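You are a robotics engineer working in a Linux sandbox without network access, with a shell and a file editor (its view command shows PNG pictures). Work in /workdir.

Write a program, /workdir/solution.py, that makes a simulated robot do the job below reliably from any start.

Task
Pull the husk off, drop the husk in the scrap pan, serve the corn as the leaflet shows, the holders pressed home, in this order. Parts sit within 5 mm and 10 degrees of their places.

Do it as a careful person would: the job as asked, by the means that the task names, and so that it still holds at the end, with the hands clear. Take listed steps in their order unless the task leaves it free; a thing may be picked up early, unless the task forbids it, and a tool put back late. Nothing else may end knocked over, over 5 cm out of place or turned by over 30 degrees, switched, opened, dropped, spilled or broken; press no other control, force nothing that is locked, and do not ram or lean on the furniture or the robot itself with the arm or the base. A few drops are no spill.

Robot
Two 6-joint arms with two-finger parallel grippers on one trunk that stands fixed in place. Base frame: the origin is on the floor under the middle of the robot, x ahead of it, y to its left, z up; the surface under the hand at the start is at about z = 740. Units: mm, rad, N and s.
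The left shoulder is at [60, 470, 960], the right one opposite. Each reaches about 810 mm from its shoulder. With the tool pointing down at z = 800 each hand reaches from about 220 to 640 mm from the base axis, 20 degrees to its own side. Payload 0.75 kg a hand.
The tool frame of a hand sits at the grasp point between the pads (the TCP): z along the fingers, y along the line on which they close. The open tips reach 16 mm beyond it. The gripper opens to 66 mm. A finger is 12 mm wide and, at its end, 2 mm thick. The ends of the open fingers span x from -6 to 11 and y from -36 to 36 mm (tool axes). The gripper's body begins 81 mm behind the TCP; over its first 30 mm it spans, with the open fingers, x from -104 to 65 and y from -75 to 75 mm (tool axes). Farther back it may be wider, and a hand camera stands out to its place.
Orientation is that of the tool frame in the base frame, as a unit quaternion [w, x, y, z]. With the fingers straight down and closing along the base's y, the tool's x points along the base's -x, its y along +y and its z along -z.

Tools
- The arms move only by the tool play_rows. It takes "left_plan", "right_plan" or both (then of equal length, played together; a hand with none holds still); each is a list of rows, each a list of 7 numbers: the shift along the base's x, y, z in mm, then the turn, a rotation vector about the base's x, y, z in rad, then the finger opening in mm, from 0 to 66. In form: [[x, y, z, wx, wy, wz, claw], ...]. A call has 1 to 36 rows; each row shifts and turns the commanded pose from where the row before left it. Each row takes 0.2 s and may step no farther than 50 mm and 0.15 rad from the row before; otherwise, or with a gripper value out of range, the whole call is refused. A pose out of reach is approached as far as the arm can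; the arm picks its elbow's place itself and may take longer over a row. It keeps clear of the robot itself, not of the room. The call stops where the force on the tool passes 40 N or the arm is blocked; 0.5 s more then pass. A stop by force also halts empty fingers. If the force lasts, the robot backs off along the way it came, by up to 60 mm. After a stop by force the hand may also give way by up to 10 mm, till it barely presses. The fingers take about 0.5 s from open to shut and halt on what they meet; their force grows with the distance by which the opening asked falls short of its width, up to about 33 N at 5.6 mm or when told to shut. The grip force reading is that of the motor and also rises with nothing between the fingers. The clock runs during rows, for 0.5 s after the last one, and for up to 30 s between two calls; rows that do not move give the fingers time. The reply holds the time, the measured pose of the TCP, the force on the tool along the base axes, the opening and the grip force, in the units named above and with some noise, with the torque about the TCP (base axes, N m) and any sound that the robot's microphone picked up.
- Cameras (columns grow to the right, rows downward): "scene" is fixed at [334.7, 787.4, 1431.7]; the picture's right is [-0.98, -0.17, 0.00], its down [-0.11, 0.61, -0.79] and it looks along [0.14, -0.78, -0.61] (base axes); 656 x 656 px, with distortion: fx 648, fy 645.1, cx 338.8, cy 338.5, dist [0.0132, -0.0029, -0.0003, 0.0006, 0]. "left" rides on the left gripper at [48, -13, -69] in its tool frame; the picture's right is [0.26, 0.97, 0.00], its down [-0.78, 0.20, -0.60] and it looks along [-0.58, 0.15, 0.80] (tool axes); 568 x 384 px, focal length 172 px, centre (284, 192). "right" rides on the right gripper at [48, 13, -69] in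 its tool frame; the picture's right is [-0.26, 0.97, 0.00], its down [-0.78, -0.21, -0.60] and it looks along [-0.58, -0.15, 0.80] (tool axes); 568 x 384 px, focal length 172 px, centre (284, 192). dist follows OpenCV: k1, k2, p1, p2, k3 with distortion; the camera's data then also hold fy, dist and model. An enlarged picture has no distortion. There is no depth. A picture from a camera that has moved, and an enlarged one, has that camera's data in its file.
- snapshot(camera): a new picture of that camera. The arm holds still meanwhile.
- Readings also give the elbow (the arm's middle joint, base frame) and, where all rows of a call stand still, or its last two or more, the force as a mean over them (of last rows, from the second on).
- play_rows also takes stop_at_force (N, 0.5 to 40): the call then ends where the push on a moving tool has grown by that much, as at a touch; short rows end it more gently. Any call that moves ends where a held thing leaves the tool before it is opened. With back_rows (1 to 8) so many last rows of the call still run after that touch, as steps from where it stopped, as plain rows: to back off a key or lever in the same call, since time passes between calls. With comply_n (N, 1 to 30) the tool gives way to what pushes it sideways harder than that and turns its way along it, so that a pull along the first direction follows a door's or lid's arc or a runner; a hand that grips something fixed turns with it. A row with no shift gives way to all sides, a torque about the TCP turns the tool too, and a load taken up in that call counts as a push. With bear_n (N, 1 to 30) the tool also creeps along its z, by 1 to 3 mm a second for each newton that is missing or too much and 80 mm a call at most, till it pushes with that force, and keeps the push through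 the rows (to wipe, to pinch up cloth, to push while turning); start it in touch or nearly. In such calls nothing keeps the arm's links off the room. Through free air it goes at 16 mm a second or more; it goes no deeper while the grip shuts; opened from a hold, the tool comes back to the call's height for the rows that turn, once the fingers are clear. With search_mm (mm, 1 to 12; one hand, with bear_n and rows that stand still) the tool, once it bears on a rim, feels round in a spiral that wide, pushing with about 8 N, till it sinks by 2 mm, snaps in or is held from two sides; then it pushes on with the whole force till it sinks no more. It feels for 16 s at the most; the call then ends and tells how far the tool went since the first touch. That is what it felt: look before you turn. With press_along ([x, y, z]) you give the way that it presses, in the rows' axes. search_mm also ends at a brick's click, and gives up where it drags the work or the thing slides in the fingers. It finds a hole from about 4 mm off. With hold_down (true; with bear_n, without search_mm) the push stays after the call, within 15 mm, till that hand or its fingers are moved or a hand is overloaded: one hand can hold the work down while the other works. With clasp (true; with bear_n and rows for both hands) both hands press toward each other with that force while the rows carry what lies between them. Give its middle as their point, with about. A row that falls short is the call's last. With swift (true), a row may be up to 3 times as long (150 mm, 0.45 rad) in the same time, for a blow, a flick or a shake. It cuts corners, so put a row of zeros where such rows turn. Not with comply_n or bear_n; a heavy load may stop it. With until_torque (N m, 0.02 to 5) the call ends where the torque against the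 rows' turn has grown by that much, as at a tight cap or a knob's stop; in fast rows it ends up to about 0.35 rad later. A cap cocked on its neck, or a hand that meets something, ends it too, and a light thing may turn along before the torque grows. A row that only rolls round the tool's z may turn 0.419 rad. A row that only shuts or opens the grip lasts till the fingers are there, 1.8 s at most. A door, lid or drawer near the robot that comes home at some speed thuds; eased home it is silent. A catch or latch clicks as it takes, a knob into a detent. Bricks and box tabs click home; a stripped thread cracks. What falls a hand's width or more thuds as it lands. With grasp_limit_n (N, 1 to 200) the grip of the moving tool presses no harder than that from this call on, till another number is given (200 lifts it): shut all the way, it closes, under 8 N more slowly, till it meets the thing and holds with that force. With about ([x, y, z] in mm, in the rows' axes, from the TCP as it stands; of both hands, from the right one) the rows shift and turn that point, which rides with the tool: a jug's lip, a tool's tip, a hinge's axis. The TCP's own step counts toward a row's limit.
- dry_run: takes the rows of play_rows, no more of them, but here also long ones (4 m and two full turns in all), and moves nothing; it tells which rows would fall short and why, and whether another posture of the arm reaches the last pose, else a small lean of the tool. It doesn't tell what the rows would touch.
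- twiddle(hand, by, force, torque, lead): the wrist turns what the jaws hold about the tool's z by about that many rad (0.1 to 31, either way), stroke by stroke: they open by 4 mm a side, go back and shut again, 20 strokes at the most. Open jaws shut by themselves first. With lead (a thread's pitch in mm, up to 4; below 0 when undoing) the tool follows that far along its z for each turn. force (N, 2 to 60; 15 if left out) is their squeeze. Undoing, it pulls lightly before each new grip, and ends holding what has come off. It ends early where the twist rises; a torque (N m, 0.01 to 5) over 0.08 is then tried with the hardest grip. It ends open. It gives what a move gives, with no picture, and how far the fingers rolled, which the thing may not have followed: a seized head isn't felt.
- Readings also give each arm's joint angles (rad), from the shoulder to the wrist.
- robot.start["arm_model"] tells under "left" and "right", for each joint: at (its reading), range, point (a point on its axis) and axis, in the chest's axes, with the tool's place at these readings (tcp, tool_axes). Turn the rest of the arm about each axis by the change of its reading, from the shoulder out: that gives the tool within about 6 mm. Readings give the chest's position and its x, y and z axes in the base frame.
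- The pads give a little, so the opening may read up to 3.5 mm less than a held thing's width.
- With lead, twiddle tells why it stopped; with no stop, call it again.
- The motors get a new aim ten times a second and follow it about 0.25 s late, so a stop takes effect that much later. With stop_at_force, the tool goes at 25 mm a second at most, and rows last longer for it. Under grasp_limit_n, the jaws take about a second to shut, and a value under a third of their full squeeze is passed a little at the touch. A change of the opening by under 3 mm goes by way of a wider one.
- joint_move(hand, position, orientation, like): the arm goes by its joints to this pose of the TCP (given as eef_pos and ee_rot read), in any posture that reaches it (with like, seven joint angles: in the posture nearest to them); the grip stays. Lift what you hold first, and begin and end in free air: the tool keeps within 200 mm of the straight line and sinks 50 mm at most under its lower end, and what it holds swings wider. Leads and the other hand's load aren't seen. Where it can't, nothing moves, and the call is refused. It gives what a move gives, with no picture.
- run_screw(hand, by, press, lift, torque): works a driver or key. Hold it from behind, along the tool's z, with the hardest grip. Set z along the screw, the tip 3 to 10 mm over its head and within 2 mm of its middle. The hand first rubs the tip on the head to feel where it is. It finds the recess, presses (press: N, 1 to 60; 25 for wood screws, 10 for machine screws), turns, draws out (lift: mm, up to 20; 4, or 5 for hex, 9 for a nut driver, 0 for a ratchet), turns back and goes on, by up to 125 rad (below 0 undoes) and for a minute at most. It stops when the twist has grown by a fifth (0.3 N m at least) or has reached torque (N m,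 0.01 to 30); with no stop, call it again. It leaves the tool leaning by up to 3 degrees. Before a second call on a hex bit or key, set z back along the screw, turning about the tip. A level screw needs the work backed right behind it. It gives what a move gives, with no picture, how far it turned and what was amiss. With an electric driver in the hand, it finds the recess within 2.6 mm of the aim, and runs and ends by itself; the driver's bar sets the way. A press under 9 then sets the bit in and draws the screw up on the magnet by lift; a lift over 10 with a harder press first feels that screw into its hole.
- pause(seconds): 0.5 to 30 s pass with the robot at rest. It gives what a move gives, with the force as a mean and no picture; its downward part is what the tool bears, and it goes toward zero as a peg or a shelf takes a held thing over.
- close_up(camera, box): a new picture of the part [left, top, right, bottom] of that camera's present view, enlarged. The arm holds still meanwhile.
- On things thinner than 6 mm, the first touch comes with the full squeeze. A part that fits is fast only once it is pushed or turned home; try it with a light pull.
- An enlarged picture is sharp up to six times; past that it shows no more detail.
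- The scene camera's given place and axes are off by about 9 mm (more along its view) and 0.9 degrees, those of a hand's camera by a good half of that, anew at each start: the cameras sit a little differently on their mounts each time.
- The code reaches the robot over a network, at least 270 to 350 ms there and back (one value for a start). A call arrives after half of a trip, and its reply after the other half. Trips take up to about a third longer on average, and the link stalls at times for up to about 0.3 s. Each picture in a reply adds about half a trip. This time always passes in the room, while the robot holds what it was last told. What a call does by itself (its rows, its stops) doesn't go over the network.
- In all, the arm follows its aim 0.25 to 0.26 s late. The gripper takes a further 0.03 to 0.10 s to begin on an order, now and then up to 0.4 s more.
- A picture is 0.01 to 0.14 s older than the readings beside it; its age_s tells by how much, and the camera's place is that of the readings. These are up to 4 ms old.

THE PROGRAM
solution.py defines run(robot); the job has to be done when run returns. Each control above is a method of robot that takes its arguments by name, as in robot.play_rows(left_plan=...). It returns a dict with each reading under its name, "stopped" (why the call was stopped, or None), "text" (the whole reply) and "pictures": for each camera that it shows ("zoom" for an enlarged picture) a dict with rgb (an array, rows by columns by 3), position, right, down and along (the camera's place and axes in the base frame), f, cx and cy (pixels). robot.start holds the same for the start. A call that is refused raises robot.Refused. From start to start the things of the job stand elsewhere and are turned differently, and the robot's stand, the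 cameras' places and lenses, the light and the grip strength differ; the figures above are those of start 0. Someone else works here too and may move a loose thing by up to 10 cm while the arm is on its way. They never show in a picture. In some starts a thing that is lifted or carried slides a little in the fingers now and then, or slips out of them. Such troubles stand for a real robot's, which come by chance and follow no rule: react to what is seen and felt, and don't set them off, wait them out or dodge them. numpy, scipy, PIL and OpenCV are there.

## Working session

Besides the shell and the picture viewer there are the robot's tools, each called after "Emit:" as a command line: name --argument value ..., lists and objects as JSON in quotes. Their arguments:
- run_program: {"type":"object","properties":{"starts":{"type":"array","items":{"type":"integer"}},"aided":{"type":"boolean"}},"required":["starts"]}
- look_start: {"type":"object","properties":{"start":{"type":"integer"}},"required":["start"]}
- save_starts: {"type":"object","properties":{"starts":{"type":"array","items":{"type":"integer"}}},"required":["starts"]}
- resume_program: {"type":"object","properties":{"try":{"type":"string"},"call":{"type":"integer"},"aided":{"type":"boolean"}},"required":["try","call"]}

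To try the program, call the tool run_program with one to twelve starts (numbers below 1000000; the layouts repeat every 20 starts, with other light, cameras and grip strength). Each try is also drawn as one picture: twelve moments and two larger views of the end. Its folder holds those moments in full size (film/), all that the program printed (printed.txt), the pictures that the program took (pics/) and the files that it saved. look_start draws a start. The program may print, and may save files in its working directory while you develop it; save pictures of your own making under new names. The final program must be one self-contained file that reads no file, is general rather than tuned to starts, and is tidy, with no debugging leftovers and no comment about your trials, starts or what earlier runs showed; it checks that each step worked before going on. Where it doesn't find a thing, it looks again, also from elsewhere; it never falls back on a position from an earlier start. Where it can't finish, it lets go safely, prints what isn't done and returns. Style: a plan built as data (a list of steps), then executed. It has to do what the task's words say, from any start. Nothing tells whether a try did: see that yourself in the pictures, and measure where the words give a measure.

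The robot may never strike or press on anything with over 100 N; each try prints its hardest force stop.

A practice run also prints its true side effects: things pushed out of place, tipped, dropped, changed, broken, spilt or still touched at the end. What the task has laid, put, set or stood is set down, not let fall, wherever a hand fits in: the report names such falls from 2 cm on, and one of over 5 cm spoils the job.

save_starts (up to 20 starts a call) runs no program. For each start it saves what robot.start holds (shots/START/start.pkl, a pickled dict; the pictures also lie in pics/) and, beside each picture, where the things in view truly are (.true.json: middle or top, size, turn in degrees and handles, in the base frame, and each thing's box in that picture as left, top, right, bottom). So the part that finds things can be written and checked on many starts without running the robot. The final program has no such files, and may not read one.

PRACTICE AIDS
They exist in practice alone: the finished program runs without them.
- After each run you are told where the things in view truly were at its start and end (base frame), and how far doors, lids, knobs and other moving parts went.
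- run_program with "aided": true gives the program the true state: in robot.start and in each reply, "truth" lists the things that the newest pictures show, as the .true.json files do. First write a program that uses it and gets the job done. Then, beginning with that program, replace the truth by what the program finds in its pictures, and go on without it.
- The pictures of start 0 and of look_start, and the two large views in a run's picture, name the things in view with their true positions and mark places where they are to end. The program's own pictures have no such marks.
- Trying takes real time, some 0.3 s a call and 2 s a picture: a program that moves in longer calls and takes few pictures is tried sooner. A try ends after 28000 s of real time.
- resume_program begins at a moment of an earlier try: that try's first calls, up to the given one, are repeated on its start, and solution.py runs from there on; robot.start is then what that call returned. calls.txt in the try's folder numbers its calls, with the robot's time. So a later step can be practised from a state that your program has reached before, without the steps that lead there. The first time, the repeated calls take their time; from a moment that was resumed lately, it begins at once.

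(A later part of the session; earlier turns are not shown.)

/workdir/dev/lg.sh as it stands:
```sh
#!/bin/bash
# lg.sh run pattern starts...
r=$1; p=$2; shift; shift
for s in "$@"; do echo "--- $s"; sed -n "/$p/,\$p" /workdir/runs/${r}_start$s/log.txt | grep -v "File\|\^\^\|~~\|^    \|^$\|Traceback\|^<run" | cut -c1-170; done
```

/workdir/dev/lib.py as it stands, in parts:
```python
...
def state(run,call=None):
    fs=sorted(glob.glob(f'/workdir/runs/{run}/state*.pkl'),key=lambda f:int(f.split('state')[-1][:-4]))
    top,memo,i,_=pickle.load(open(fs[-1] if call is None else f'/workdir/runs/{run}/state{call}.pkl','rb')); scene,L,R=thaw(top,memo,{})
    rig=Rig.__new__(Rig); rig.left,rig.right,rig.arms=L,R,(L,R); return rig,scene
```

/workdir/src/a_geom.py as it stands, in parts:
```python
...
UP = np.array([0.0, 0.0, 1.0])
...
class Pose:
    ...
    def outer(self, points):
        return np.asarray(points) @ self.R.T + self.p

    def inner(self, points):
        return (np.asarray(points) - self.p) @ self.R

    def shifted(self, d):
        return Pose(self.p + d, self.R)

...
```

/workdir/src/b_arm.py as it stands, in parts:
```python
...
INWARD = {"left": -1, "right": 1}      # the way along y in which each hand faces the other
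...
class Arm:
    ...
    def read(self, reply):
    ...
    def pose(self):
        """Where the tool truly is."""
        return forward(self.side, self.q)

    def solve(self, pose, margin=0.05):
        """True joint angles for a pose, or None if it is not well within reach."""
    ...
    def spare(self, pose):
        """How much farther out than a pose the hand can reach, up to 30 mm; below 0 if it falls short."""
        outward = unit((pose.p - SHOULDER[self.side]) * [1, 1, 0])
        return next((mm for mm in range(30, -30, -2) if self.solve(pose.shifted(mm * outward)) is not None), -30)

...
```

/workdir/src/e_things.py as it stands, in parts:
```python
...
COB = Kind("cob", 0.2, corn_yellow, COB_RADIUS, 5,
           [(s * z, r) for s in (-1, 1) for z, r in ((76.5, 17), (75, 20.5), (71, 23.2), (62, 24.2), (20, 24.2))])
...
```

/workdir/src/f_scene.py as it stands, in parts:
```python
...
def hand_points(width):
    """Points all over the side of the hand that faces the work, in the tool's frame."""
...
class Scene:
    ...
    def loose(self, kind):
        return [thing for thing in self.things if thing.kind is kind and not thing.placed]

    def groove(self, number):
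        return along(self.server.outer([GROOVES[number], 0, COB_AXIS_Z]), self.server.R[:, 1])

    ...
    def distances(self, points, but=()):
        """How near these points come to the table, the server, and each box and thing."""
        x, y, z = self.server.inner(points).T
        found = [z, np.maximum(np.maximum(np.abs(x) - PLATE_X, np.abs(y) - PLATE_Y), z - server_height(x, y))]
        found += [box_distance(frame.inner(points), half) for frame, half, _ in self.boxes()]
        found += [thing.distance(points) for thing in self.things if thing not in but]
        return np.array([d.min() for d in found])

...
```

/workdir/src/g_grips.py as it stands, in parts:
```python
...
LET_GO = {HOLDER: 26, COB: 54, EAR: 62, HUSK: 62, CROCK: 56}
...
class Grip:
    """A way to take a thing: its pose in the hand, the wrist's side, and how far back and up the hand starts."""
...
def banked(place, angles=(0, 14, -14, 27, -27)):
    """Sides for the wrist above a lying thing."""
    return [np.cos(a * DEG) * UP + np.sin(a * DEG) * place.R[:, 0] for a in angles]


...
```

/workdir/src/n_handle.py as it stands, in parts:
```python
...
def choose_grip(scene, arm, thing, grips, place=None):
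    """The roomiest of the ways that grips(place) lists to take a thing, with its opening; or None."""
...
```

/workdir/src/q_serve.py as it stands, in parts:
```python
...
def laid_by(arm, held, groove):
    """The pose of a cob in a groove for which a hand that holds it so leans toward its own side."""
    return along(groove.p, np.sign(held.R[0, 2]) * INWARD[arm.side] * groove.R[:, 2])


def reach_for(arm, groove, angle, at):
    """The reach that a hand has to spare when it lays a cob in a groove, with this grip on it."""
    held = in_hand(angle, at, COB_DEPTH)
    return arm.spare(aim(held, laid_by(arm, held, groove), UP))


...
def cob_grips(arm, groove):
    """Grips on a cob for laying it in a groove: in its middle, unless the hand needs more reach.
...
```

Emit:
run_program --starts '[160,161,162,163,164,165,166,167,168,169,171,178]'

```text
start 160: the program ran to its end; ended at 1072 s after 569 calls; force stops 0; side effects: none; picture: runs/049_start160/film.png
truly, at the start (base frame, mm): husk middle [330.0, 315.0, 778.0], turned -91.0 degrees; scrap pan inside top [529.0, -292.0, 744.0], turned 90.0 degrees; corn server middle [456.0, -31.0, 749.0], turned -87.0 degrees; trimmed cob middle [330.0, 248.0, 778.0], turned 91.0 degrees; trimmed cob middle [407.0, 257.0, 774.0], turned -95.0 degrees; trimmed cob middle [484.0, 257.0, 774.0], turned -95.0 degrees; trimmed cob middle [561.0, 257.0, 774.0], turned -96.0 degrees; butter crock middle [373.0, -386.0, 770.0], turned -94.0 degrees; corn holder middle [364.0, -182.0, 786.0], turned -94.0 degrees; corn holder middle [360.0, -228.0, 786.0], turned -94.0 degrees; corn holder middle [357.0, -274.0, 786.0], turned -94.0 degrees; corn holder middle [354.0, -319.0, 786.0], turned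 -94.0 degrees; corn holder middle [412.0, -185.0, 786.0], turned -94.0 degrees; corn holder middle [408.0, -231.0, 786.0], turned -94.0 degrees; corn holder middle [405.0, -277.0, 786.0], turned -94.0 degrees; corn holder middle [402.0, -323.0, 786.0], turned -94.0 degrees
truly, at the end (base frame, mm): husk middle [532.0, -292.0, 770.0], turned 2.0 degrees; scrap pan inside top [529.0, -292.0, 744.0], turned 90.0 degrees; corn server middle [438.0, 1.0, 749.0], turned -88.0 degrees; trimmed cob middle [313.0, -6.0, 771.0], turned 2.0 degrees; trimmed cob middle [376.0, -1.0, 771.0], turned -178.0 degrees; trimmed cob middle [440.0, 2.0, 770.0], turned -114.0 degrees; trimmed cob middle [504.0, 1.0, 770.0], turned 2.0 degrees; butter crock middle [571.0, 7.0, 766.0], turned -77.0 degrees; corn holder middle [316.0, -91.0, 770.0], turned -178.0 degrees; corn holder middle [379.0, -86.0, 770.0], turned -178.0 degrees; corn holder middle [442.0, -83.0, 770.0], turned -178.0 degrees; corn holder middle [506.0, -84.0, 770.0], turned -178.0 degrees; corn holder middle [310.0, 79.0, 770.0], turned -1.0 degrees; corn holder middle [374.0, 84.0, 770.0], turned 1.0 degrees; corn holder middle [437.0, 87.0, 770.0], turned 1.0 degrees; corn holder middle [501.0, 86.0, 770.0], turned 1.0 degrees
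[133s #57] TROUBLE find the cobs the ear and the three bare cobs were not found
[160s #69] TROUBLE pull the husk off a move was cut short: out of reach
[193s #86] TROUBLE pull the husk off a move was cut short: out of reach
[1072s #569] done

start 161: the program ran to its end; ended at 913 s after 477 calls; force stops 0; side effects: none; picture: runs/049_start161/film.png
truly, at the start (base frame, mm): husk middle [336.0, 329.0, 778.0], turned -96.0 degrees; scrap pan inside top [527.0, -286.0, 744.0], turned 80.0 degrees; corn server middle [455.0, 10.0, 749.0], turned -94.0 degrees; trimmed cob middle [330.0, 262.0, 778.0], turned 86.0 degrees; trimmed cob middle [408.0, 265.0, 774.0], turned -100.0 degrees; trimmed cob middle [484.0, 258.0, 774.0], turned -100.0 degrees; trimmed cob middle [561.0, 252.0, 774.0], turned -100.0 degrees; butter crock middle [354.0, -389.0, 770.0], turned -93.0 degrees; corn holder middle [341.0, -185.0, 786.0], turned -93.0 degrees; corn holder middle [339.0, -231.0, 786.0], turned -93.0 degrees; corn holder middle [336.0, -277.0, 786.0], turned -93.0 degrees; corn holder middle [334.0, -323.0, 786.0], turned -93.0 degrees; corn holder middle [389.0, -188.0, 786.0], turned -93.0 degrees; corn holder middle [387.0, -234.0, 786.0], turned -93.0 degrees; corn holder middle [384.0, -279.0, 786.0], turned -93.0 degrees; corn holder middle [382.0, -325.0, 786.0], turned -93.0 degrees
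truly, at the end (base frame, mm): husk middle [527.0, -279.0, 771.0], turned 1.0 degrees; scrap pan inside top [527.0, -286.0, 744.0], turned 80.0 degrees; corn server middle [384.0, -7.0, 749.0], turned -93.0 degrees; trimmed cob middle [258.0, -2.0, 771.0], turned 178.0 degrees; trimmed cob middle [324.0, -6.0, 771.0], turned -3.0 degrees; trimmed cob middle [388.0, -9.0, 771.0], turned -3.0 degrees; trimmed cob middle [449.0, -11.0, 770.0], turned -137.0 degrees; butter crock middle [518.0, -13.0, 766.0], turned -105.0 degrees; corn holder middle [256.0, -87.0, 770.0], turned 178.0 degrees; corn holder middle [320.0, -92.0, 770.0], turned 177.0 degrees; corn holder middle [384.0, -94.0, 770.0], turned 177.0 degrees; corn holder middle [445.0, -96.0, 770.0], turned 177.0 degrees; corn holder middle [392.0, 76.0, 771.0], turned 177.0 degrees; corn holder middle [453.0, 74.0, 770.0], turned -5.0 degrees; holder board middle [360.0, -291.0, 758.0], turned -93.0 degrees; cob board middle [449.0, 299.0, 748.0], turned -95.0 degrees
[913s #477] done

start 162: the program ran to its end; ended at 842 s after 461 calls; force stops 0; side effects: none; picture: runs/049_start162/film.png
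truly, at the start (base frame, mm): husk middle [330.0, 315.0, 778.0], turned -91.0 degrees; scrap pan inside top [524.0, -285.0, 744.0], turned 92.0 degrees; corn server middle [433.0, 5.0, 749.0], turned -88.0 degrees; trimmed cob middle [330.0, 248.0, 778.0], turned 91.0 degrees; trimmed cob middle [407.0, 257.0, 774.0], turned -95.0 degrees; trimmed cob middle [484.0, 257.0, 774.0], turned -95.0 degrees; trimmed cob middle [561.0, 257.0, 774.0], turned -96.0 degrees; butter crock middle [368.0, -376.0, 770.0], turned -89.0 degrees; corn holder middle [340.0, -173.0, 786.0], turned -89.0 degrees; corn holder middle [341.0, -219.0, 786.0], turned -89.0 degrees; corn holder middle [341.0, -265.0, 786.0], turned -89.0 degrees; corn holder middle [342.0, -311.0, 786.0], turned -89.0 degrees; corn holder middle [388.0, -172.0, 786.0], turned -89.0 degrees; corn holder middle [389.0, -218.0, 786.0], turned -89.0 degrees; corn holder middle [389.0, -264.0, 786.0], turned -89.0 degrees; corn holder middle [390.0, -310.0, 786.0], turned -89.0 degrees
truly, at the end (base frame, mm): husk middle [522.0, -281.0, 771.0], turned 180.0 degrees; scrap pan inside top [524.0, -285.0, 744.0], turned 92.0 degrees; corn server middle [433.0, 5.0, 749.0], turned -88.0 degrees; trimmed cob middle [308.0, -1.0, 770.0], turned 4.0 degrees; trimmed cob middle [370.0, 2.0, 770.0], turned 2.0 degrees; trimmed cob middle [436.0, 5.0, 771.0], turned 3.0 degrees; trimmed cob middle [500.0, 7.0, 771.0], turned -176.0 degrees; butter crock middle [567.0, 12.0, 766.0], turned -64.0 degrees; corn holder middle [313.0, -86.0, 770.0], turned -177.0 degrees; corn holder middle [374.0, -83.0, 770.0], turned -178.0 degrees; corn holder middle [440.0, -80.0, 770.0], turned -177.0 degrees; corn holder middle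 [505.0, -78.0, 771.0], turned -176.0 degrees; corn holder middle [303.0, 84.0, 770.0], turned -176.0 degrees; corn holder middle [367.0, 87.0, 770.0], turned 1.0 degrees; corn holder middle [431.0, 90.0, 771.0], turned -176.0 degrees; corn holder middle [494.0, 92.0, 771.0], turned 4.0 degrees
[842s #461] done

start 163: the program ran to its end; ended at 957 s after 539 calls; force stops 0; side effects: none; picture: runs/049_start163/film.png
truly, at the start (base frame, mm): husk middle [330.0, 315.0, 778.0], turned -91.0 degrees; scrap pan inside top [530.0, -290.0, 744.0], turned 90.0 degrees; corn server middle [455.0, 18.0, 749.0], turned -100.0 degrees; trimmed cob middle [330.0, 248.0, 778.0], turned 91.0 degrees; trimmed cob middle [407.0, 257.0, 774.0], turned -95.0 degrees; trimmed cob middle [484.0, 257.0, 774.0], turned -95.0 degrees; trimmed cob middle [561.0, 257.0, 774.0], turned -96.0 degrees; butter crock middle [374.0, -391.0, 770.0], turned -94.0 degrees; corn holder middle [363.0, -186.0, 786.0], turned -94.0 degrees; corn holder middle [360.0, -232.0, 786.0], turned -94.0 degrees; corn holder middle [357.0, -278.0, 786.0], turned -94.0 degrees; corn holder middle [354.0, -324.0, 786.0], turned -94.0 degrees; corn holder middle [410.0, -189.0, 786.0], turned -94.0 degrees; corn holder middle [408.0, -235.0, 786.0], turned -94.0 degrees; corn holder middle [405.0, -281.0, 786.0], turned -94.0 degrees; corn holder middle [402.0, -327.0, 786.0], turned -94.0 degrees
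truly, at the end (base frame, mm): husk middle [528.0, -282.0, 771.0], turned 102.0 degrees; scrap pan inside top [530.0, -290.0, 744.0], turned 90.0 degrees; corn server middle [446.0, 33.0, 749.0], turned -99.0 degrees; trimmed cob middle [321.0, 52.0, 770.0], turned -122.0 degrees; trimmed cob middle [386.0, 39.0, 770.0], turned -122.0 degrees; trimmed cob middle [449.0, 30.0, 771.0], turned -10.0 degrees; trimmed cob middle [511.0, 20.0, 770.0], turned -124.0 degrees; butter crock middle [578.0, 12.0, 766.0], turned -95.0 degrees; corn holder middle [307.0, -32.0, 770.0], turned 170.0 degrees; corn holder middle [372.0, -45.0, 770.0], turned 170.0 degrees; corn holder middle [434.0, -54.0, 770.0], turned 170.0 degrees; corn holder middle [498.0, -64.0, 770.0], turned 171.0 degrees; corn holder middle [336.0, 136.0, 770.0], turned -11.0 degrees; corn holder middle [401.0, 123.0, 770.0], turned -19.0 degrees; corn holder middle [464.0, 114.0, 770.0], turned 174.0 degrees; corn holder middle [525.0, 104.0, 770.0], turned -9.0 degrees
[803s #450] TROUBLE press the holders of cob the holders are not home, or the cob is not in the middle
[851s #481] TROUBLE press the holders of cob a move was cut short: stopped in row 3 (left hand): the arm was blocked; the commanded pose is now the measured one
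[956s #539] done

start 164: the program ran to its end; ended at 1071 s after 592 calls; force stops 0; side effects: none; picture: runs/049_start164/film.png
truly, at the start (base frame, mm): husk middle [326.0, 312.0, 778.0], turned -88.0 degrees; scrap pan inside top [521.0, -290.0, 744.0], turned 94.0 degrees; corn server middle [441.0, -19.0, 749.0], turned -82.0 degrees; trimmed cob middle [330.0, 245.0, 778.0], turned 94.0 degrees; trimmed cob middle [406.0, 258.0, 774.0], turned -92.0 degrees; trimmed cob middle [483.0, 262.0, 774.0], turned -92.0 degrees; trimmed cob middle [560.0, 267.0, 774.0], turned -92.0 degrees; butter crock middle [365.0, -388.0, 770.0], turned -90.0 degrees; corn holder middle [341.0, -185.0, 786.0], turned -90.0 degrees; corn holder middle [341.0, -231.0, 786.0], turned -90.0 degrees; corn holder middle [341.0, -277.0, 786.0], turned -90.0 degrees; corn holder middle [341.0, -323.0, 786.0], turned -90.0 degrees; corn holder middle [389.0, -185.0, 786.0], turned -90.0 degrees; corn holder middle [389.0, -231.0, 786.0], turned -90.0 degrees; corn holder middle [389.0, -277.0, 786.0], turned -90.0 degrees; corn holder middle [389.0, -323.0, 786.0], turned -90.0 degrees
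truly, at the end (base frame, mm): husk middle [522.0, -275.0, 771.0], turned -175.0 degrees; scrap pan inside top [521.0, -290.0, 744.0], turned 94.0 degrees; corn server middle [434.0, 1.0, 749.0], turned -82.0 degrees; trimmed cob middle [310.0, -20.0, 771.0], turned -172.0 degrees; trimmed cob middle [372.0, -9.0, 770.0], turned 8.0 degrees; trimmed cob middle [436.0, 0.0, 771.0], turned 8.0 degrees; trimmed cob middle [499.0, 9.0, 770.0], turned -106.0 degrees; butter crock middle [567.0, 20.0, 766.0], turned -91.0 degrees; corn holder middle [322.0, -104.0, 770.0], turned -172.0 degrees; corn holder middle [384.0, -93.0, 770.0], turned -172.0 degrees; corn holder middle [447.0, -84.0, 770.0], turned -172.0 degrees; corn holder middle [511.0, -75.0, 770.0], turned -172.0 degrees; corn holder middle [299.0, 65.0, 770.0], turned -171.0 degrees; corn holder middle [360.0, 76.0, 770.0], turned 7.0 degrees; corn holder middle [424.0, 84.0, 770.0], turned -165.0 degrees; corn holder middle [487.0, 93.0, 770.0], turned 10.0 degrees
[760s #418] TROUBLE lay cob 4 in its groove the cob does not lie in the middle of its groove
[1071s #592] done

start 165: the program ran to its end; ended at 944 s after 493 calls; force stops 0; side effects: none; picture: runs/049_start165/film.png
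truly, at the start (base frame, mm): husk middle [330.0, 315.0, 778.0], turned -91.0 degrees; scrap pan inside top [529.0, -262.0, 744.0], turned 87.0 degrees; corn server middle [441.0, 15.0, 749.0], turned -81.0 degrees; trimmed cob middle [330.0, 248.0, 778.0], turned 91.0 degrees; trimmed cob middle [407.0, 257.0, 774.0], turned -95.0 degrees; trimmed cob middle [484.0, 257.0, 774.0], turned -95.0 degrees; trimmed cob middle [561.0, 257.0, 774.0], turned -96.0 degrees; butter crock middle [376.0, -374.0, 770.0], turned -86.0 degrees; corn holder middle [338.0, -173.0, 786.0], turned -86.0 degrees; corn holder middle [341.0, -218.0, 786.0], turned -86.0 degrees; corn holder middle [344.0, -264.0, 786.0], turned -86.0 degrees; corn holder middle [347.0, -310.0, 786.0], turned -86.0 degrees; corn holder middle [386.0, -169.0, 786.0], turned -86.0 degrees; corn holder middle [389.0, -215.0, 786.0], turned -86.0 degrees; corn holder middle [392.0, -261.0, 786.0], turned -86.0 degrees; corn holder middle [395.0, -307.0, 786.0], turned -86.0 degrees
truly, at the end (base frame, mm): husk middle [529.0, -257.0, 771.0], turned 0.0 degrees; scrap pan inside top [529.0, -262.0, 744.0], turned 87.0 degrees; corn server middle [438.0, 24.0, 749.0], turned -81.0 degrees; trimmed cob middle [313.0, 2.0, 770.0], turned 9.0 degrees; trimmed cob middle [377.0, 12.0, 770.0], turned -105.0 degrees; trimmed cob middle [439.0, 23.0, 770.0], turned 10.0 degrees; trimmed cob middle [503.0, 33.0, 771.0], turned 10.0 degrees; butter crock middle [571.0, 45.0, 766.0], turned 0.0 degrees; corn holder middle [327.0, -82.0, 770.0], turned -171.0 degrees; corn holder middle [390.0, -72.0, 770.0], turned -171.0 degrees; corn holder middle [454.0, -61.0, 770.0], turned -171.0 degrees; corn holder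 middle [518.0, -51.0, 770.0], turned -170.0 degrees; corn holder middle [299.0, 86.0, 770.0], turned 8.0 degrees; corn holder middle [363.0, 96.0, 770.0], turned 8.0 degrees; corn holder middle [425.0, 107.0, 770.0], turned 9.0 degrees; corn holder middle [489.0, 116.0, 771.0], turned 11.0 degrees
[944s #493] done

start 166: the program ran to its end; ended at 866 s after 466 calls; force stops 0; side effects: none; picture: runs/049_start166/film.png
truly, at the start (base frame, mm): husk middle [330.0, 315.0, 778.0], turned -91.0 degrees; scrap pan inside top [530.0, -290.0, 744.0], turned 90.0 degrees; corn server middle [438.0, 7.0, 749.0], turned -85.0 degrees; trimmed cob middle [330.0, 248.0, 778.0], turned 90.0 degrees; trimmed cob middle [407.0, 257.0, 774.0], turned -96.0 degrees; trimmed cob middle [484.0, 256.0, 774.0], turned -96.0 degrees; trimmed cob middle [561.0, 256.0, 774.0], turned -96.0 degrees; butter crock middle [355.0, -387.0, 770.0], turned -99.0 degrees; corn holder middle [363.0, -182.0, 786.0], turned -99.0 degrees; corn holder middle [355.0, -228.0, 786.0], turned -99.0 degrees; corn holder middle [348.0, -273.0, 786.0], turned -99.0 degrees; corn holder middle [341.0, -319.0, 786.0], turned -99.0 degrees; corn holder middle [410.0, -190.0, 786.0], turned -99.0 degrees; corn holder middle [403.0, -235.0, 786.0], turned -99.0 degrees; corn holder middle [396.0, -281.0, 786.0], turned -99.0 degrees; corn holder middle [389.0, -326.0, 786.0], turned -99.0 degrees
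truly, at the end (base frame, mm): husk middle [527.0, -286.0, 771.0], turned 155.0 degrees; scrap pan inside top [530.0, -290.0, 744.0], turned 90.0 degrees; corn server middle [438.0, 7.0, 749.0], turned -85.0 degrees; trimmed cob middle [314.0, -3.0, 771.0], turned 5.0 degrees; trimmed cob middle [376.0, 2.0, 771.0], turned 5.0 degrees; trimmed cob middle [442.0, 6.0, 771.0], turned 5.0 degrees; trimmed cob middle [506.0, 11.0, 770.0], turned 6.0 degrees; butter crock middle [570.0, 20.0, 766.0], turned -90.0 degrees; corn holder middle [321.0, -88.0, 770.0], turned -175.0 degrees; corn holder middle [384.0, -83.0, 770.0], turned -175.0 degrees; corn holder middle [449.0, -79.0, 770.0], turned -175.0 degrees; corn holder middle [514.0, -73.0, 770.0], turned -174.0 degrees; corn holder middle [307.0, 82.0, 770.0], turned 4.0 degrees; corn holder middle [368.0, 87.0, 770.0], turned 4.0 degrees; corn holder middle [435.0, 91.0, 770.0], turned 3.0 degrees; corn holder middle [498.0, 96.0, 770.0], turned -176.0 degrees
[866s #466] done

start 167: the program ran to its end; ended at 959 s after 502 calls; force stops 0; side effects: none; picture: runs/049_start167/film.png
truly, at the start (base frame, mm): husk middle [330.0, 315.0, 778.0], turned -91.0 degrees; scrap pan inside top [528.0, -280.0, 744.0], turned 89.0 degrees; corn server middle [451.0, 12.0, 749.0], turned -75.0 degrees; trimmed cob middle [330.0, 248.0, 778.0], turned 91.0 degrees; trimmed cob middle [407.0, 257.0, 774.0], turned -95.0 degrees; trimmed cob middle [484.0, 257.0, 774.0], turned -95.0 degrees; trimmed cob middle [561.0, 257.0, 774.0], turned -96.0 degrees; butter crock middle [353.0, -391.0, 770.0], turned -94.0 degrees; corn holder middle [344.0, -187.0, 786.0], turned -94.0 degrees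; corn holder middle [341.0, -233.0, 786.0], turned -94.0 degrees; corn holder middle [337.0, -279.0, 786.0], turned -94.0 degrees; corn holder middle [334.0, -325.0, 786.0], turned -94.0 degrees; corn holder middle [392.0, -191.0, 786.0], turned -94.0 degrees; corn holder middle [389.0, -237.0, 786.0], turned -94.0 degrees; corn holder middle [385.0, -282.0, 786.0], turned -94.0 degrees; corn holder middle [382.0, -328.0, 786.0], turned -94.0 degrees
truly, at the end (base frame, mm): husk middle [528.0, -276.0, 771.0], turned 0.0 degrees; scrap pan inside top [528.0, -280.0, 744.0], turned 89.0 degrees; corn server middle [451.0, 12.0, 749.0], turned -75.0 degrees; trimmed cob middle [329.0, -21.0, 770.0], turned -102.0 degrees; trimmed cob middle [392.0, -4.0, 770.0], turned -102.0 degrees; trimmed cob middle [453.0, 13.0, 770.0], turned 15.0 degrees; trimmed cob middle [516.0, 31.0, 770.0], turned -102.0 degrees; butter crock middle [580.0, 45.0, 766.0], turned 38.0 degrees; corn holder middle [351.0, -103.0, 770.0], turned -165.0 degrees; corn holder middle [414.0, -87.0, 770.0], turned -165.0 degrees; corn holder middle [475.0, -69.0, 770.0], turned -165.0 degrees; corn holder middle [537.0, -52.0, 770.0], turned -165.0 degrees; corn holder middle [308.0, 61.0, 770.0], turned 14.0 degrees; corn holder middle [431.0, 95.0, 770.0], turned 14.0 degrees; corn holder middle [495.0, 113.0, 770.0], turned -6.0 degrees; holder board middle [360.0, -294.0, 758.0], turned -94.0 degrees
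[959s #502] done

start 168: the program ran to its end; ended at 896 s after 505 calls; force stops 0; side effects: none; picture: runs/049_start168/film.png
truly, at the start (base frame, mm): husk middle [335.0, 336.0, 778.0], turned -96.0 degrees; scrap pan inside top [530.0, -290.0, 744.0], turned 90.0 degrees; corn server middle [440.0, 10.0, 749.0], turned -99.0 degrees; trimmed cob middle [329.0, 269.0, 778.0], turned 85.0 degrees; trimmed cob middle [407.0, 271.0, 774.0], turned -101.0 degrees; trimmed cob middle [484.0, 264.0, 774.0], turned -101.0 degrees; trimmed cob middle [560.0, 257.0, 774.0], turned -101.0 degrees; butter crock middle [334.0, -376.0, 770.0], turned -103.0 degrees; corn holder middle [358.0, -173.0, 786.0], turned -103.0 degrees; corn holder middle [347.0, -218.0, 786.0], turned -103.0 degrees; corn holder middle [337.0, -263.0, 786.0], turned -103.0 degrees; corn holder middle [326.0, -308.0, 786.0], turned -103.0 degrees; corn holder middle [405.0, -184.0, 786.0], turned -103.0 degrees; corn holder middle [394.0, -229.0, 786.0], turned -103.0 degrees; corn holder middle [383.0, -274.0, 786.0], turned -103.0 degrees; corn holder middle [373.0, -319.0, 786.0], turned -103.0 degrees
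truly, at the end (base frame, mm): husk middle [528.0, -287.0, 771.0], turned -1.0 degrees; scrap pan inside top [530.0, -290.0, 744.0], turned 90.0 degrees; corn server middle [430.0, 25.0, 749.0], turned -99.0 degrees; trimmed cob middle [304.0, 45.0, 770.0], turned -9.0 degrees; trimmed cob middle [367.0, 34.0, 770.0], turned -9.0 degrees; trimmed cob middle [431.0, 27.0, 770.0], turned -9.0 degrees; trimmed cob middle [495.0, 14.0, 771.0], turned -9.0 degrees; butter crock middle [561.0, 4.0, 766.0], turned -130.0 degrees; corn holder middle [292.0, -39.0, 770.0], turned 171.0 degrees; corn holder middle [355.0, -50.0, 770.0], turned 171.0 degrees; corn holder middle [418.0, -57.0, 770.0], turned 171.0 degrees; corn holder middle [482.0, -70.0, 770.0], turned 171.0 degrees; corn holder middle [444.0, 111.0, 770.0], turned -10.0 degrees; corn holder middle [508.0, 98.0, 771.0], turned 172.0 degrees; holder board middle [357.0, -281.0, 758.0], turned -103.0 degrees; cob board middle [448.0, 305.0, 748.0], turned -95.0 degrees
[220s #108] TROUBLE lay cob 1 in its groove the cob does not lie in the middle of its groove
[896s #505] done

start 169: the program ran to its end; ended at 1003 s after 572 calls; force stops 0; side effects: none; picture: runs/049_start169/film.png
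truly, at the start (base frame, mm): husk middle [333.0, 333.0, 778.0], turned -93.0 degrees; scrap pan inside top [525.0, -280.0, 744.0], turned 96.0 degrees; corn server middle [460.0, -1.0, 749.0], turned -95.0 degrees; trimmed cob middle [331.0, 266.0, 778.0], turned 89.0 degrees; trimmed cob middle [408.0, 273.0, 774.0], turned -97.0 degrees; trimmed cob middle [485.0, 270.0, 774.0], turned -97.0 degrees; trimmed cob middle [562.0, 268.0, 774.0], turned -97.0 degrees; butter crock middle [365.0, -388.0, 770.0], turned -90.0 degrees; corn holder middle [341.0, -185.0, 786.0], turned -90.0 degrees; corn holder middle [341.0, -231.0, 786.0], turned -90.0 degrees; corn holder middle [341.0, -277.0, 786.0], turned -90.0 degrees; corn holder middle [341.0, -323.0, 786.0], turned -90.0 degrees; corn holder middle [389.0, -185.0, 786.0], turned -90.0 degrees; corn holder middle [389.0, -231.0, 786.0], turned -90.0 degrees; corn holder middle [389.0, -277.0, 786.0], turned -90.0 degrees; corn holder middle [389.0, -323.0, 786.0], turned -90.0 degrees
truly, at the end (base frame, mm): husk middle [521.0, -274.0, 771.0], turned 7.0 degrees; scrap pan inside top [525.0, -280.0, 744.0], turned 96.0 degrees; corn server middle [441.0, 26.0, 749.0], turned -95.0 degrees; trimmed cob middle [318.0, 36.0, 770.0], turned -5.0 degrees; trimmed cob middle [379.0, 31.0, 771.0], turned 175.0 degrees; trimmed cob middle [446.0, 26.0, 770.0], turned -5.0 degrees; trimmed cob middle [384.0, 212.0, 775.0], turned -89.0 degrees; butter crock middle [365.0, -388.0, 770.0], turned -90.0 degrees; corn holder middle [372.0, -54.0, 771.0], turned 175.0 degrees; corn holder middle [438.0, -59.0, 770.0], turned 174.0 degrees; corn holder middle [341.0, -323.0, 786.0], turned -90.0 degrees; corn holder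 middle [325.0, 121.0, 770.0], turned 176.0 degrees; corn holder middle [387.0, 115.0, 771.0], turned -179.0 degrees; corn holder middle [454.0, 110.0, 770.0], turned 174.0 degrees; corn holder middle [389.0, -323.0, 786.0], turned -90.0 degrees; cob board middle [447.0, 309.0, 748.0], turned -92.0 degrees
[755s #416] TROUBLE lay cob 4 in its groove the left hand cannot reach groove 4
[794s #438] TROUBLE lay cob 4 in its groove the left hand cannot reach groove 4
[830s #461] TROUBLE lay cob 4 in its groove the left hand cannot reach groove 4
[862s #482] TROUBLE lay cob 4 in its groove the left hand cannot reach groove 4
[896s #504] TROUBLE lay cob 4 in its groove the left hand cannot reach groove 4
[930s #526] TROUBLE lay cob 4 in its groove the left hand cannot reach groove 4
[963s #547] TROUBLE lay cob 4 in its groove the left hand cannot reach groove 4
[999s #570] TROUBLE lay cob 4 in its groove the left hand cannot reach groove 4
[1002s #572] GAVE UP

start 171: the program ran to its end; ended at 925 s after 492 calls; force stops 0; side effects: none; picture: runs/049_start171/film.png
truly, at the start (base frame, mm): husk middle [340.0, 366.0, 778.0], turned -100.0 degrees; scrap pan inside top [530.0, -290.0, 744.0], turned 90.0 degrees; corn server middle [448.0, -32.0, 749.0], turned -88.0 degrees; trimmed cob middle [329.0, 300.0, 778.0], turned 82.0 degrees; trimmed cob middle [406.0, 297.0, 774.0], turned -105.0 degrees; trimmed cob middle [482.0, 284.0, 774.0], turned -105.0 degrees; trimmed cob middle [559.0, 272.0, 774.0], turned -105.0 degrees; butter crock middle [374.0, -389.0, 770.0], turned -87.0 degrees; corn holder middle [341.0, -187.0, 786.0], turned -87.0 degrees; corn holder middle [343.0, -233.0, 786.0], turned -87.0 degrees; corn holder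 middle [345.0, -279.0, 786.0], turned -87.0 degrees; corn holder middle [347.0, -325.0, 786.0], turned -87.0 degrees; corn holder middle [389.0, -185.0, 786.0], turned -87.0 degrees; corn holder middle [391.0, -231.0, 786.0], turned -87.0 degrees; corn holder middle [393.0, -277.0, 786.0], turned -87.0 degrees; corn holder middle [395.0, -323.0, 786.0], turned -87.0 degrees
truly, at the end (base frame, mm): husk middle [526.0, -282.0, 771.0], turned -178.0 degrees; scrap pan inside top [530.0, -290.0, 744.0], turned 90.0 degrees; corn server middle [432.0, 0.0, 749.0], turned -89.0 degrees; trimmed cob middle [306.0, -1.0, 770.0], turned -116.0 degrees; trimmed cob middle [369.0, -4.0, 770.0], turned 1.0 degrees; trimmed cob middle [434.0, -1.0, 770.0], turned -116.0 degrees; trimmed cob middle [497.0, 1.0, 770.0], turned 1.0 degrees; butter crock middle [565.0, 3.0, 766.0], turned -69.0 degrees; corn holder middle [306.0, -86.0, 770.0], turned -180.0 degrees; corn holder middle [370.0, -89.0, 770.0], turned -179.0 degrees; corn holder middle [434.0, -86.0, 770.0], turned -180.0 degrees; corn holder middle [498.0, -84.0, 770.0], turned -179.0 degrees; corn holder middle [305.0, 84.0, 770.0], turned -178.0 degrees; corn holder middle [369.0, 81.0, 770.0], turned -177.0 degrees; corn holder middle [433.0, 84.0, 770.0], turned -176.0 degrees; corn holder middle [497.0, 86.0, 770.0], turned -180.0 degrees
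[762s #399] TROUBLE press the holders of cob the right hand has no room beside the cob
[925s #492] done

start 178: the program ran to its end; ended at 877 s after 479 calls; force stops 0; side effects: none; picture: runs/049_start178/film.png
truly, at the start (base frame, mm): husk middle [330.0, 315.0, 778.0], turned -91.0 degrees; scrap pan inside top [514.0, -273.0, 744.0], turned 91.0 degrees; corn server middle [454.0, -13.0, 749.0], turned -93.0 degrees; trimmed cob middle [330.0, 248.0, 778.0], turned 91.0 degrees; trimmed cob middle [407.0, 257.0, 774.0], turned -95.0 degrees; trimmed cob middle [484.0, 257.0, 774.0], turned -95.0 degrees; trimmed cob middle [561.0, 257.0, 774.0], turned -96.0 degrees; butter crock middle [360.0, -371.0, 770.0], turned -91.0 degrees; corn holder middle [340.0, -167.0, 786.0], turned -91.0 degrees; corn holder middle [339.0, -213.0, 786.0], turned -91.0 degrees; corn holder middle [338.0, -259.0, 786.0], turned -91.0 degrees; corn holder middle [337.0, -305.0, 786.0], turned -91.0 degrees; corn holder middle [388.0, -169.0, 786.0], turned -91.0 degrees; corn holder middle [387.0, -215.0, 786.0], turned -91.0 degrees; corn holder middle [386.0, -260.0, 786.0], turned -91.0 degrees; corn holder middle [385.0, -306.0, 786.0], turned -91.0 degrees
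truly, at the end (base frame, mm): husk middle [515.0, -268.0, 771.0], turned 1.0 degrees; scrap pan inside top [514.0, -273.0, 744.0], turned 91.0 degrees; corn server middle [441.0, 21.0, 749.0], turned -94.0 degrees; trimmed cob middle [316.0, 28.0, 771.0], turned -3.0 degrees; trimmed cob middle [379.0, 24.0, 770.0], turned -117.0 degrees; trimmed cob middle [443.0, 18.0, 770.0], turned -4.0 degrees; trimmed cob middle [508.0, 14.0, 771.0], turned -4.0 degrees; butter crock middle [576.0, 13.0, 766.0], turned -67.0 degrees; corn holder middle [311.0, -57.0, 770.0], turned 177.0 degrees; corn holder middle [374.0, -61.0, 770.0], turned 176.0 degrees; corn holder middle [438.0, -67.0, 770.0], turned 176.0 degrees; corn holder middle [502.0, -71.0, 770.0], turned 176.0 degrees; corn holder middle [321.0, 113.0, 770.0], turned 180.0 degrees; corn holder middle [385.0, 109.0, 770.0], turned -6.0 degrees; corn holder middle [448.0, 103.0, 770.0], turned -5.0 degrees; corn holder middle [514.0, 99.0, 770.0], turned -4.0 degrees
[877s #479] done
```

```bash
cd /workdir; dev/lg.sh 049 "lay cob 4" 169 | grep -v " down \|File\|raise\|\^\^\|Traceback\|^ *[a-z]*(" | cut -c1-200 | head -50; grep -a " slide " runs/049_start169/log.txt; sed -n 1,130p src/f_scene.py
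```

```text
--- 169
[717s #396] ===== lay cob 4 in its groove
[722s #398] see cob v092 [(0.89)] [-0.1  2.5  0.1]
[729s #401] shut left cob 43.7 [-0.3  0.1 -0.8]
[729s #401] aside [386. 208. 774.] [-1.  0.  0.]
[755s #416] TROUBLE lay cob 4 in its groove the left hand cannot reach groove 4
[758s #418] ===== lay cob 4 in its groove
[765s #420] see cob v093 [(0.93)] [-0.6 -1.5  0.1]
[771s #423] shut left cob 43.7 [ 1.6 -1.   0.1]
[771s #423] aside [386. 208. 774.] [-1.  0.  0.]
[794s #438] TROUBLE lay cob 4 in its groove the left hand cannot reach groove 4
[797s #440] ===== lay cob 4 in its groove
[799s #442] see cob v094 [(0.92)] [ 0.3 -0.8  0. ]
[806s #446] shut left cob 43.7 [-1.5  0.3 -0.2]
[806s #446] aside [386. 208. 774.] [-1.  0.  0.]
[830s #461] TROUBLE lay cob 4 in its groove the left hand cannot reach groove 4
[832s #463] ===== lay cob 4 in its groove
[834s #465] see cob v095 [(0.92)] [-0.3 -1.3 -0. ]
[840s #468] shut left cob 43.7 [ 0.9 -1.8  0.6]
[840s #468] aside [386. 208. 774.] [-1.  0.  0.]
[862s #482] TROUBLE lay cob 4 in its groove the left hand cannot reach groove 4
[865s #484] ===== lay cob 4 in its groove
[866s #486] see cob v096 [(0.92)] [ 0.8 -0.9 -0. ]
[874s #490] shut left cob 43.7 [-0.4 -1.4  0.4]
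[874s #490] aside [386. 208. 774.] [-1.  0.  0.]
[896s #504] TROUBLE lay cob 4 in its groove the left hand cannot reach groove 4
[899s #506] ===== lay cob 4 in its groove
[901s #508] see cob v097 [(0.92)] [ 0.2 -1.2  0. ]
[909s #512] shut left cob 43.7 [ 0.7 -0.8  0.5]
[909s #512] aside [386. 208. 774.] [-1.  0.  0.]
[930s #526] TROUBLE lay cob 4 in its groove the left hand cannot reach groove 4
[934s #528] ===== lay cob 4 in its groove
[935s #530] see cob v098 [(0.92)] [-0. -1.  0.]
[940s #532] shut left cob 43.7 [-0.6 -1.4  0.1]
[940s #532] aside [386. 208. 774.] [-1.  0.  0.]
[963s #547] TROUBLE lay cob 4 in its groove the left hand cannot reach groove 4
[966s #549] ===== lay cob 4 in its groove
[968s #551] see cob v099 [(0.92)] [ 0.7 -0.9  0. ]
[977s #556] shut left cob 43.7 [ 0.8 -0.3  0.7]
[977s #556] aside [386. 208. 774.] [-1.  0.  0.]
[999s #570] TROUBLE lay cob 4 in its groove the left hand cannot reach groove 4
[1002s #572] GAVE UP
[155s #68] slide [0. 0. 0.] [-24.  28.   0.] 1211 1
[179s #82] slide [-21.7  24.2   0. ] [-24.  28.   0.] 11 1


# ---------------------------------------------------------------- what stands where

BOARD_TOP, BLOCK_TOP, PAN_FLOOR = TABLE + 12, TABLE + 36, TABLE + 4
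BOARD_HALF, BLOCK_HALF, TRAY_HALF = vec(150, 137, 12), vec(45, 90, 36), vec(60, 135, 12)
PEG_ROWS = vec(-74, 2)      # along the y of the cobs' board
ROOM = 8.0      # mm that the hands like to keep from what they pass


class Thing:
    """A round thing."""

    def __init__(self, kind, pose):
        self.kind, self.pose = kind, pose
        self.placed = False     # it has come to its place
        self.doubted = False    # it may have been pushed since it was seen
        self.offers = 0         # how often it has been held out to the other hand
        self.holders = {}       # of a cob: those that stick in it, by the side
        self.presses = 0        # how often they have been pressed in; twice for a press in which both snapped

    def seen_from(self, frame):
        return Thing(self.kind, frame.inverse() * self.pose)

    @property
    def axis(self):
        return self.pose.R[:, 2]

    @property
    def upright(self):
        return self.axis[2] > 0.9

    def distance(self, points):
        x, y, z = np.moveaxis(self.pose.inner(points), -1, 0)
        half = vec(self.kind.radius, np.ptp(self.kind.ends) / 2)
        return box_distance(np.stack([np.hypot(x, y), z - self.kind.ends.mean()], -1), half)

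    def surroundings(self):
        """The corners of a box round it, with some room."""
        return self.pose.outer([(x, y, z) for x in (-1, 1) for y in (-1, 1) for z in self.kind.ends + [-9, 9]]
                               * vec(self.kind.radius + 9, self.kind.radius + 9, 1))


def hand_points(width):
    """Points all over the side of the hand that faces the work, in the tool's frame."""
    points = []
    for z in np.r_[np.arange(-58, TIP_Z, 4.5), TIP_Z]:
        back, front, thick = (np.interp(z, FINGER_SECTIONS[:, 0], FINGER_SECTIONS[:, k]) for k in (1, 2, 3))
        points += [(x, s * (width / 2 * GAP_PER_WIDTH + t), z)
                   for x in np.linspace(back, front, 3) for t in (0, thick) for s in (-1, 1)]
    for a, b, half in (((-25, -81), (25, -81), 75), ((-25, -81), (-102, -96), 25), ((-102, -96), (-111, -117), 25),
                       ((-111, -117), (-45, -210), 35), ((40, -70), (65, -78), 35), ((65, -78), (45, -210), 35)):
        points += [(x, y, z) for x, z in np.linspace(a, b, 8) for y in np.linspace(-half, half, half // 6)]
    return np.array(points)


class Scene:
    """What is known of the table: the frames of the dishes and boards, and the things that no hand holds."""

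    def __init__(self):
        self.server = self.server_found = self.pan = None
        self.board = self.tray = self.block = None      # the cobs' board, the holders' board and the block on it
        self.things = []
        self.served = []    # the cobs in their grooves
        self.lost = []      # things that are not where they were

    def loose(self, kind):
        return [thing for thing in self.things if thing.kind is kind and not thing.placed]

    def groove(self, number):
        return along(self.server.outer([GROOVES[number], 0, COB_AXIS_Z]), self.server.R[:, 1])

    def ring(self):
        return along(self.server.outer([RING_X, 0, PLATE_Z + CROCK_HALF]), UP)

    def move_server(self, pose):
        for thing in self.things:
            if thing.placed:
                thing.pose = pose * self.server.inverse() * thing.pose
        self.server = pose

    def boxes(self):
        """The pan and the boards: frame, half sizes and the height at which things rest on them."""
        boxes = ((self.pan, PAN_HALF, PAN_FLOOR), (self.block, BLOCK_HALF, BLOCK_TOP),
                 (self.tray, TRAY_HALF, BOARD_TOP), (self.board, BOARD_HALF, BOARD_TOP))
        return [box for box in boxes if box[0]]

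    def support(self, points):
        """The heights of what lies under these points."""
        heights = [TABLE + server_height(*self.server.inner(points).T[:2])]
        heights += [top * np.all(np.abs(frame.inner(points)[:, :2]) < half[:2], 1) for frame, half, top in self.boxes()]
        return np.max(heights, 0)

    def at_rest(self, kind, pose):
        """The pose of the standing crock, or of a lying thing, on what is under it. Over an edge, it lies tilted."""
        if kind is CROCK and pose.R[2, 2] > 0.7:
            return along(vec(*pose.p[:2], self.support(pose.p[None])[0] + CROCK_HALF), UP)
        axis, middle = unit(pose.R[:, 2] * [1, 1, 0]), kind.ends.mean()
        spots, slopes = np.ptp(kind.ends) * np.linspace(-0.4, 0.4, 17), np.linspace(-0.25, 0.25, 51)
        under = self.support(pose.p + np.outer(middle + spots, axis))
        heights = (under - np.outer(slopes, spots)).max(1) + kind.rest
        lowest = (heights + 6 * np.abs(slopes)).argmin()
        return along(vec(*pose.p[:2], heights[lowest] - slopes[lowest] * middle), axis + slopes[lowest] * UP)

    def distances(self, points, but=()):
        """How near these points come to the table, the server, and each box and thing."""
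        x, y, z = self.server.inner(points).T
        found = [z, np.maximum(np.maximum(np.abs(x) - PLATE_X, np.abs(y) - PLATE_Y), z - server_height(x, y))]
        found += [box_distance(frame.inner(points), half) for frame, half, _ in self.boxes()]
        found += [thing.distance(points) for thing in self.things if thing not in but]
        return np.array([d.min() for d in found])

    def squeeze(self, arm, poses, width, but=(), cargo=np.zeros((0, 3))):
        """How tight it is for a hand in these poses: 0 with room to spare, infinite if it can't be there."""
        if any(arm.solve(pose) is None for pose in poses):
            return np.inf
        points = np.vstack([hand_points(width), cargo])
        gaps = self.distances(np.vstack([pose.outer(points) for pose in poses]), but)
        return np.inf if gaps.min() < -0.5 else (np.maximum(ROOM - gaps, 0) ** 2).sum()


def roomiest(options, squeeze):
    """The option with the least squeeze, earlier ones being favoured; None if none will do."""
    costs = [squeeze(option) + 0.7 * rank for rank, option in enumerate(options)]
    return options[np.argmin(costs)] if costs and min(costs) < np.inf else None
```

```bash
cd /workdir && sed -n 1,282p src/b_arm.py | grep -n "def spare" -B3 -A45; cat src/g_grips.py | sed -n 19,100p; cd dev; cat > t81.py <<'E'
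exec(open('lib.py').read())
rig,scene=state('049_start169',396)
arm=rig.left; g=scene.groove(3)
print('server',scene.server.p,'groove',g.p,'offset',arm.offset,'overshoot',arm.overshoot)
for a,at in ((62,0),(55,0),(48,0),(55,14),(55,28)): print(a,at,reach_for(arm,g,a,at),reach_for(rig.right,g,a,at))
cob=scene.loose(COB)[0]
grip=choose_grip(scene,arm,cob,cob_grips(arm,g)); print(grip.held.p,grip.held.R[:,2])
pl=laid_by(arm,grip.held,g.shifted(-INWARD['left']*arm.overshoot*g.R[:,2]))
for w in banked(pl,(0,8,-8,16,-16)):
    gr=Grip(grip.held,w); ps=[gr.pose(pl).shifted(u*UP) for u in (1.5,20,45)]
    print([round(arm.spare(p),1) for p in ps],[arm.solve(p) is not None for p in ps], scene.distances(np.vstack([p.outer(hand_points(LET_GO[COB])) for p in ps])))
print([ (t.kind.name,scene.server.inner(t.pose.p)) for t in scene.things if t.kind is COB])
E
python3 t81.py
```

```text
66-            return None
67-        return q if np.all(read > JOINT_LOW + margin) and np.all(read < JOINT_HIGH - margin) else None
68-
69:    def spare(self, pose):
70-        """How much farther out than a pose the hand can reach, up to 30 mm; below 0 if it falls short."""
71-        outward = unit((pose.p - SHOULDER[self.side]) * [1, 1, 0])
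72-        return next((mm for mm in range(30, -30, -2) if self.solve(pose.shifted(mm * outward)) is not None), -30)
73-
74-    def line(self, *poses, start=None):
75-        """Joint path that takes the tool in straight lines through these poses."""
76-        path = [self.q if start is None else start]
77-        for pose in poses:
78-            first = forward(self.side, path[-1])
79-            span = np.linalg.norm(pose.p - first.p) / 12 + np.linalg.norm(rotvec(pose.R @ first.R.T)) / 0.06
80-            for t in np.linspace(0, 1, int(span) + 2)[1:]:
81-                q = inverse(self.side, first.towards(pose, t))
82-                if q is None or np.abs(q - path[-1]).max() > 1.0:
83-                    raise Trouble(f"the {self.side} hand cannot follow a line to {pose.p.round()}")
84-                path.append(q)
85-        return path
86-
87-    def lowest(self, pose):
88-        cargo = [self.held.outer(self.thing.kind.points)] if self.thing else []
89-        return pose.outer(np.vstack([HAND_CORNERS, *cargo]))[:, 2].min()
90-
91-    def raised(self, pose, floor=SAFE_Z):
92-        """The pose lifted until the hand clears the floor, and drawn in if it must be."""
93-        pose = pose.shifted(UP * max(0, floor - self.lowest(pose)))
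94-        inward = unit((SHOULDER[self.side] - pose.p) * [1, 1, 0])
95-        for mm in range(0, 100, 4):
96-            if self.solve(pose.shifted(mm * inward), 0.02) is not None:
97-                return pose.shifted(mm * inward)
98-        raise Trouble(f"the {self.side} hand cannot pass over {pose.p.round()}")
99-
100-    def route(self, pose, floor=SAFE_Z):
101-        """Joint path to a pose: straight up, over everything on the table, and straight down."""
102-        if self.solve(pose, 0.02) is None:
103-            raise Trouble(f"the {self.side} hand cannot reach {pose.p.round()}")
104-        path = self.line(self.raised(self.pose, floor))
105-        first, last = path[-1], inverse(self.side, self.raised(pose, floor))
106-        for q in np.linspace(first, last, int(np.abs(last - first).max() / 0.1) + 2)[1:]:
107-            path.append(inverse(self.side, self.raised(forward(self.side, q), floor)))
108-        return path + self.line(pose, start=last)[1:]
109-
110-    def lag(self, q, way):
111-        """How far the command must lie beyond joint angles q while the joints move in these ways."""
112-        torque = joint_torques(self.side, q, load=self.thing.kind.mass if self.thing else 0)
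113-        return -SAG * torque + way * (SLACK + SLACK_PER_TORQUE * np.abs(torque))
114-
def aim(held, place, wrist):
    """The tool pose that has a held round thing in a place, with the wrist off to this side of its axis."""
    def frame(z, side):
        x = unit(side - (side @ z) * z)
        return np.stack([x, np.cross(z, x), z], 1)

    R = frame(place.R[:, 2], wrist) @ frame(held.R[:, 2], -UP).T
    return Pose(place.p - R @ held.p, R)


class Grip:
    """A way to take a thing: its pose in the hand, the wrist's side, and how far back and up the hand starts."""

    def __init__(self, held, wrist, back=0, up=0):
        self.held, self.wrist, self.back, self.up = held, wrist, back, up
        self.width = None      # the opening that is chosen for it

    def pose(self, place, away=0.0):
        """The tool's pose; away runs from 0 in the grip to 1 where the hand starts."""
        pose = aim(self.held, place, self.wrist)
        return pose.shifted(away * (self.up * UP - self.back * pose.R[:, 2]))


def banked(place, angles=(0, 14, -14, 27, -27)):
    """Sides for the wrist above a lying thing."""
    return [np.cos(a * DEG) * UP + np.sin(a * DEG) * place.R[:, 0] for a in angles]


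def lying_grips(place, angles, at, depth=7, back=0, up=60):
    return [Grip(in_hand(angle, at, depth), wrist, back, up) for wrist in banked(place) for angle in angles]


def standing_grips(held, heading, spread, back, up, step=10):
    """Grips with the fingers pointing about this heading, give or take the spread (degrees)."""
    turns = sorted(range(-spread, spread + 1, step), key=abs)
    return [Grip(held, -level(heading + a * DEG), back, up) for a in turns]
server [445.15  21.22 740.  ] groove [512.85  14.76 770.5 ] offset [-0.02 -0.    0.    0.07 -0.02 -0.01] overshoot 2.292296273676378
62 0 6 4
55 0 14 16
48 0 18 24
55 14 22 24
55 28 28 30
[2.7 0.  8.5] [0.82 0.   0.57]
[16, 20, 26] [True, True, True] [ 22.93   4.93 151.41 192.74 180.49  45.55 336.78 355.59  13.32 109.45 122.32 160.03  56.61  70.17 113.35  -1.54  29.58  72.69]
[-6, 0, 4] [False, True, True] [ 18.87   0.87 151.55 192.7  180.9   41.96 336.76 355.54   9.57 121.73 134.59 165.29  63.21  79.04 114.03   3.07  35.37  72.66]
[30, 30, 30] [True, True, True] [ 18.87   0.87 151.38 192.93 180.3   41.82 336.91 355.8   17.71  98.25 111.13 151.92  45.2   57.24 111.26  -7.16  23.76  73.07]
[-28, -22, -18] [False, False, False] [ 15.07  -2.93 151.81 192.82 181.51  37.84 336.83 355.67   7.44 129.28 144.61 166.71  70.59  86.25 114.52   6.62  41.65  72.96]
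[30, 30, 30] [True, True, True] [ 15.07  -2.93 151.46 193.27 180.32  37.67 337.13 356.18  22.31  88.7  101.6  144.89  33.05  45.05 105.08 -13.76  17.69  73.68]
[('cob', array([ 98.87, 250.61,  34.01])), ('cob', array([-125.78,   -0.06,   30.18])), ('cob', array([-63.76,  -0.99,  30.29])), ('cob', array([ 4.37, -0.45, 30.24]))]
```

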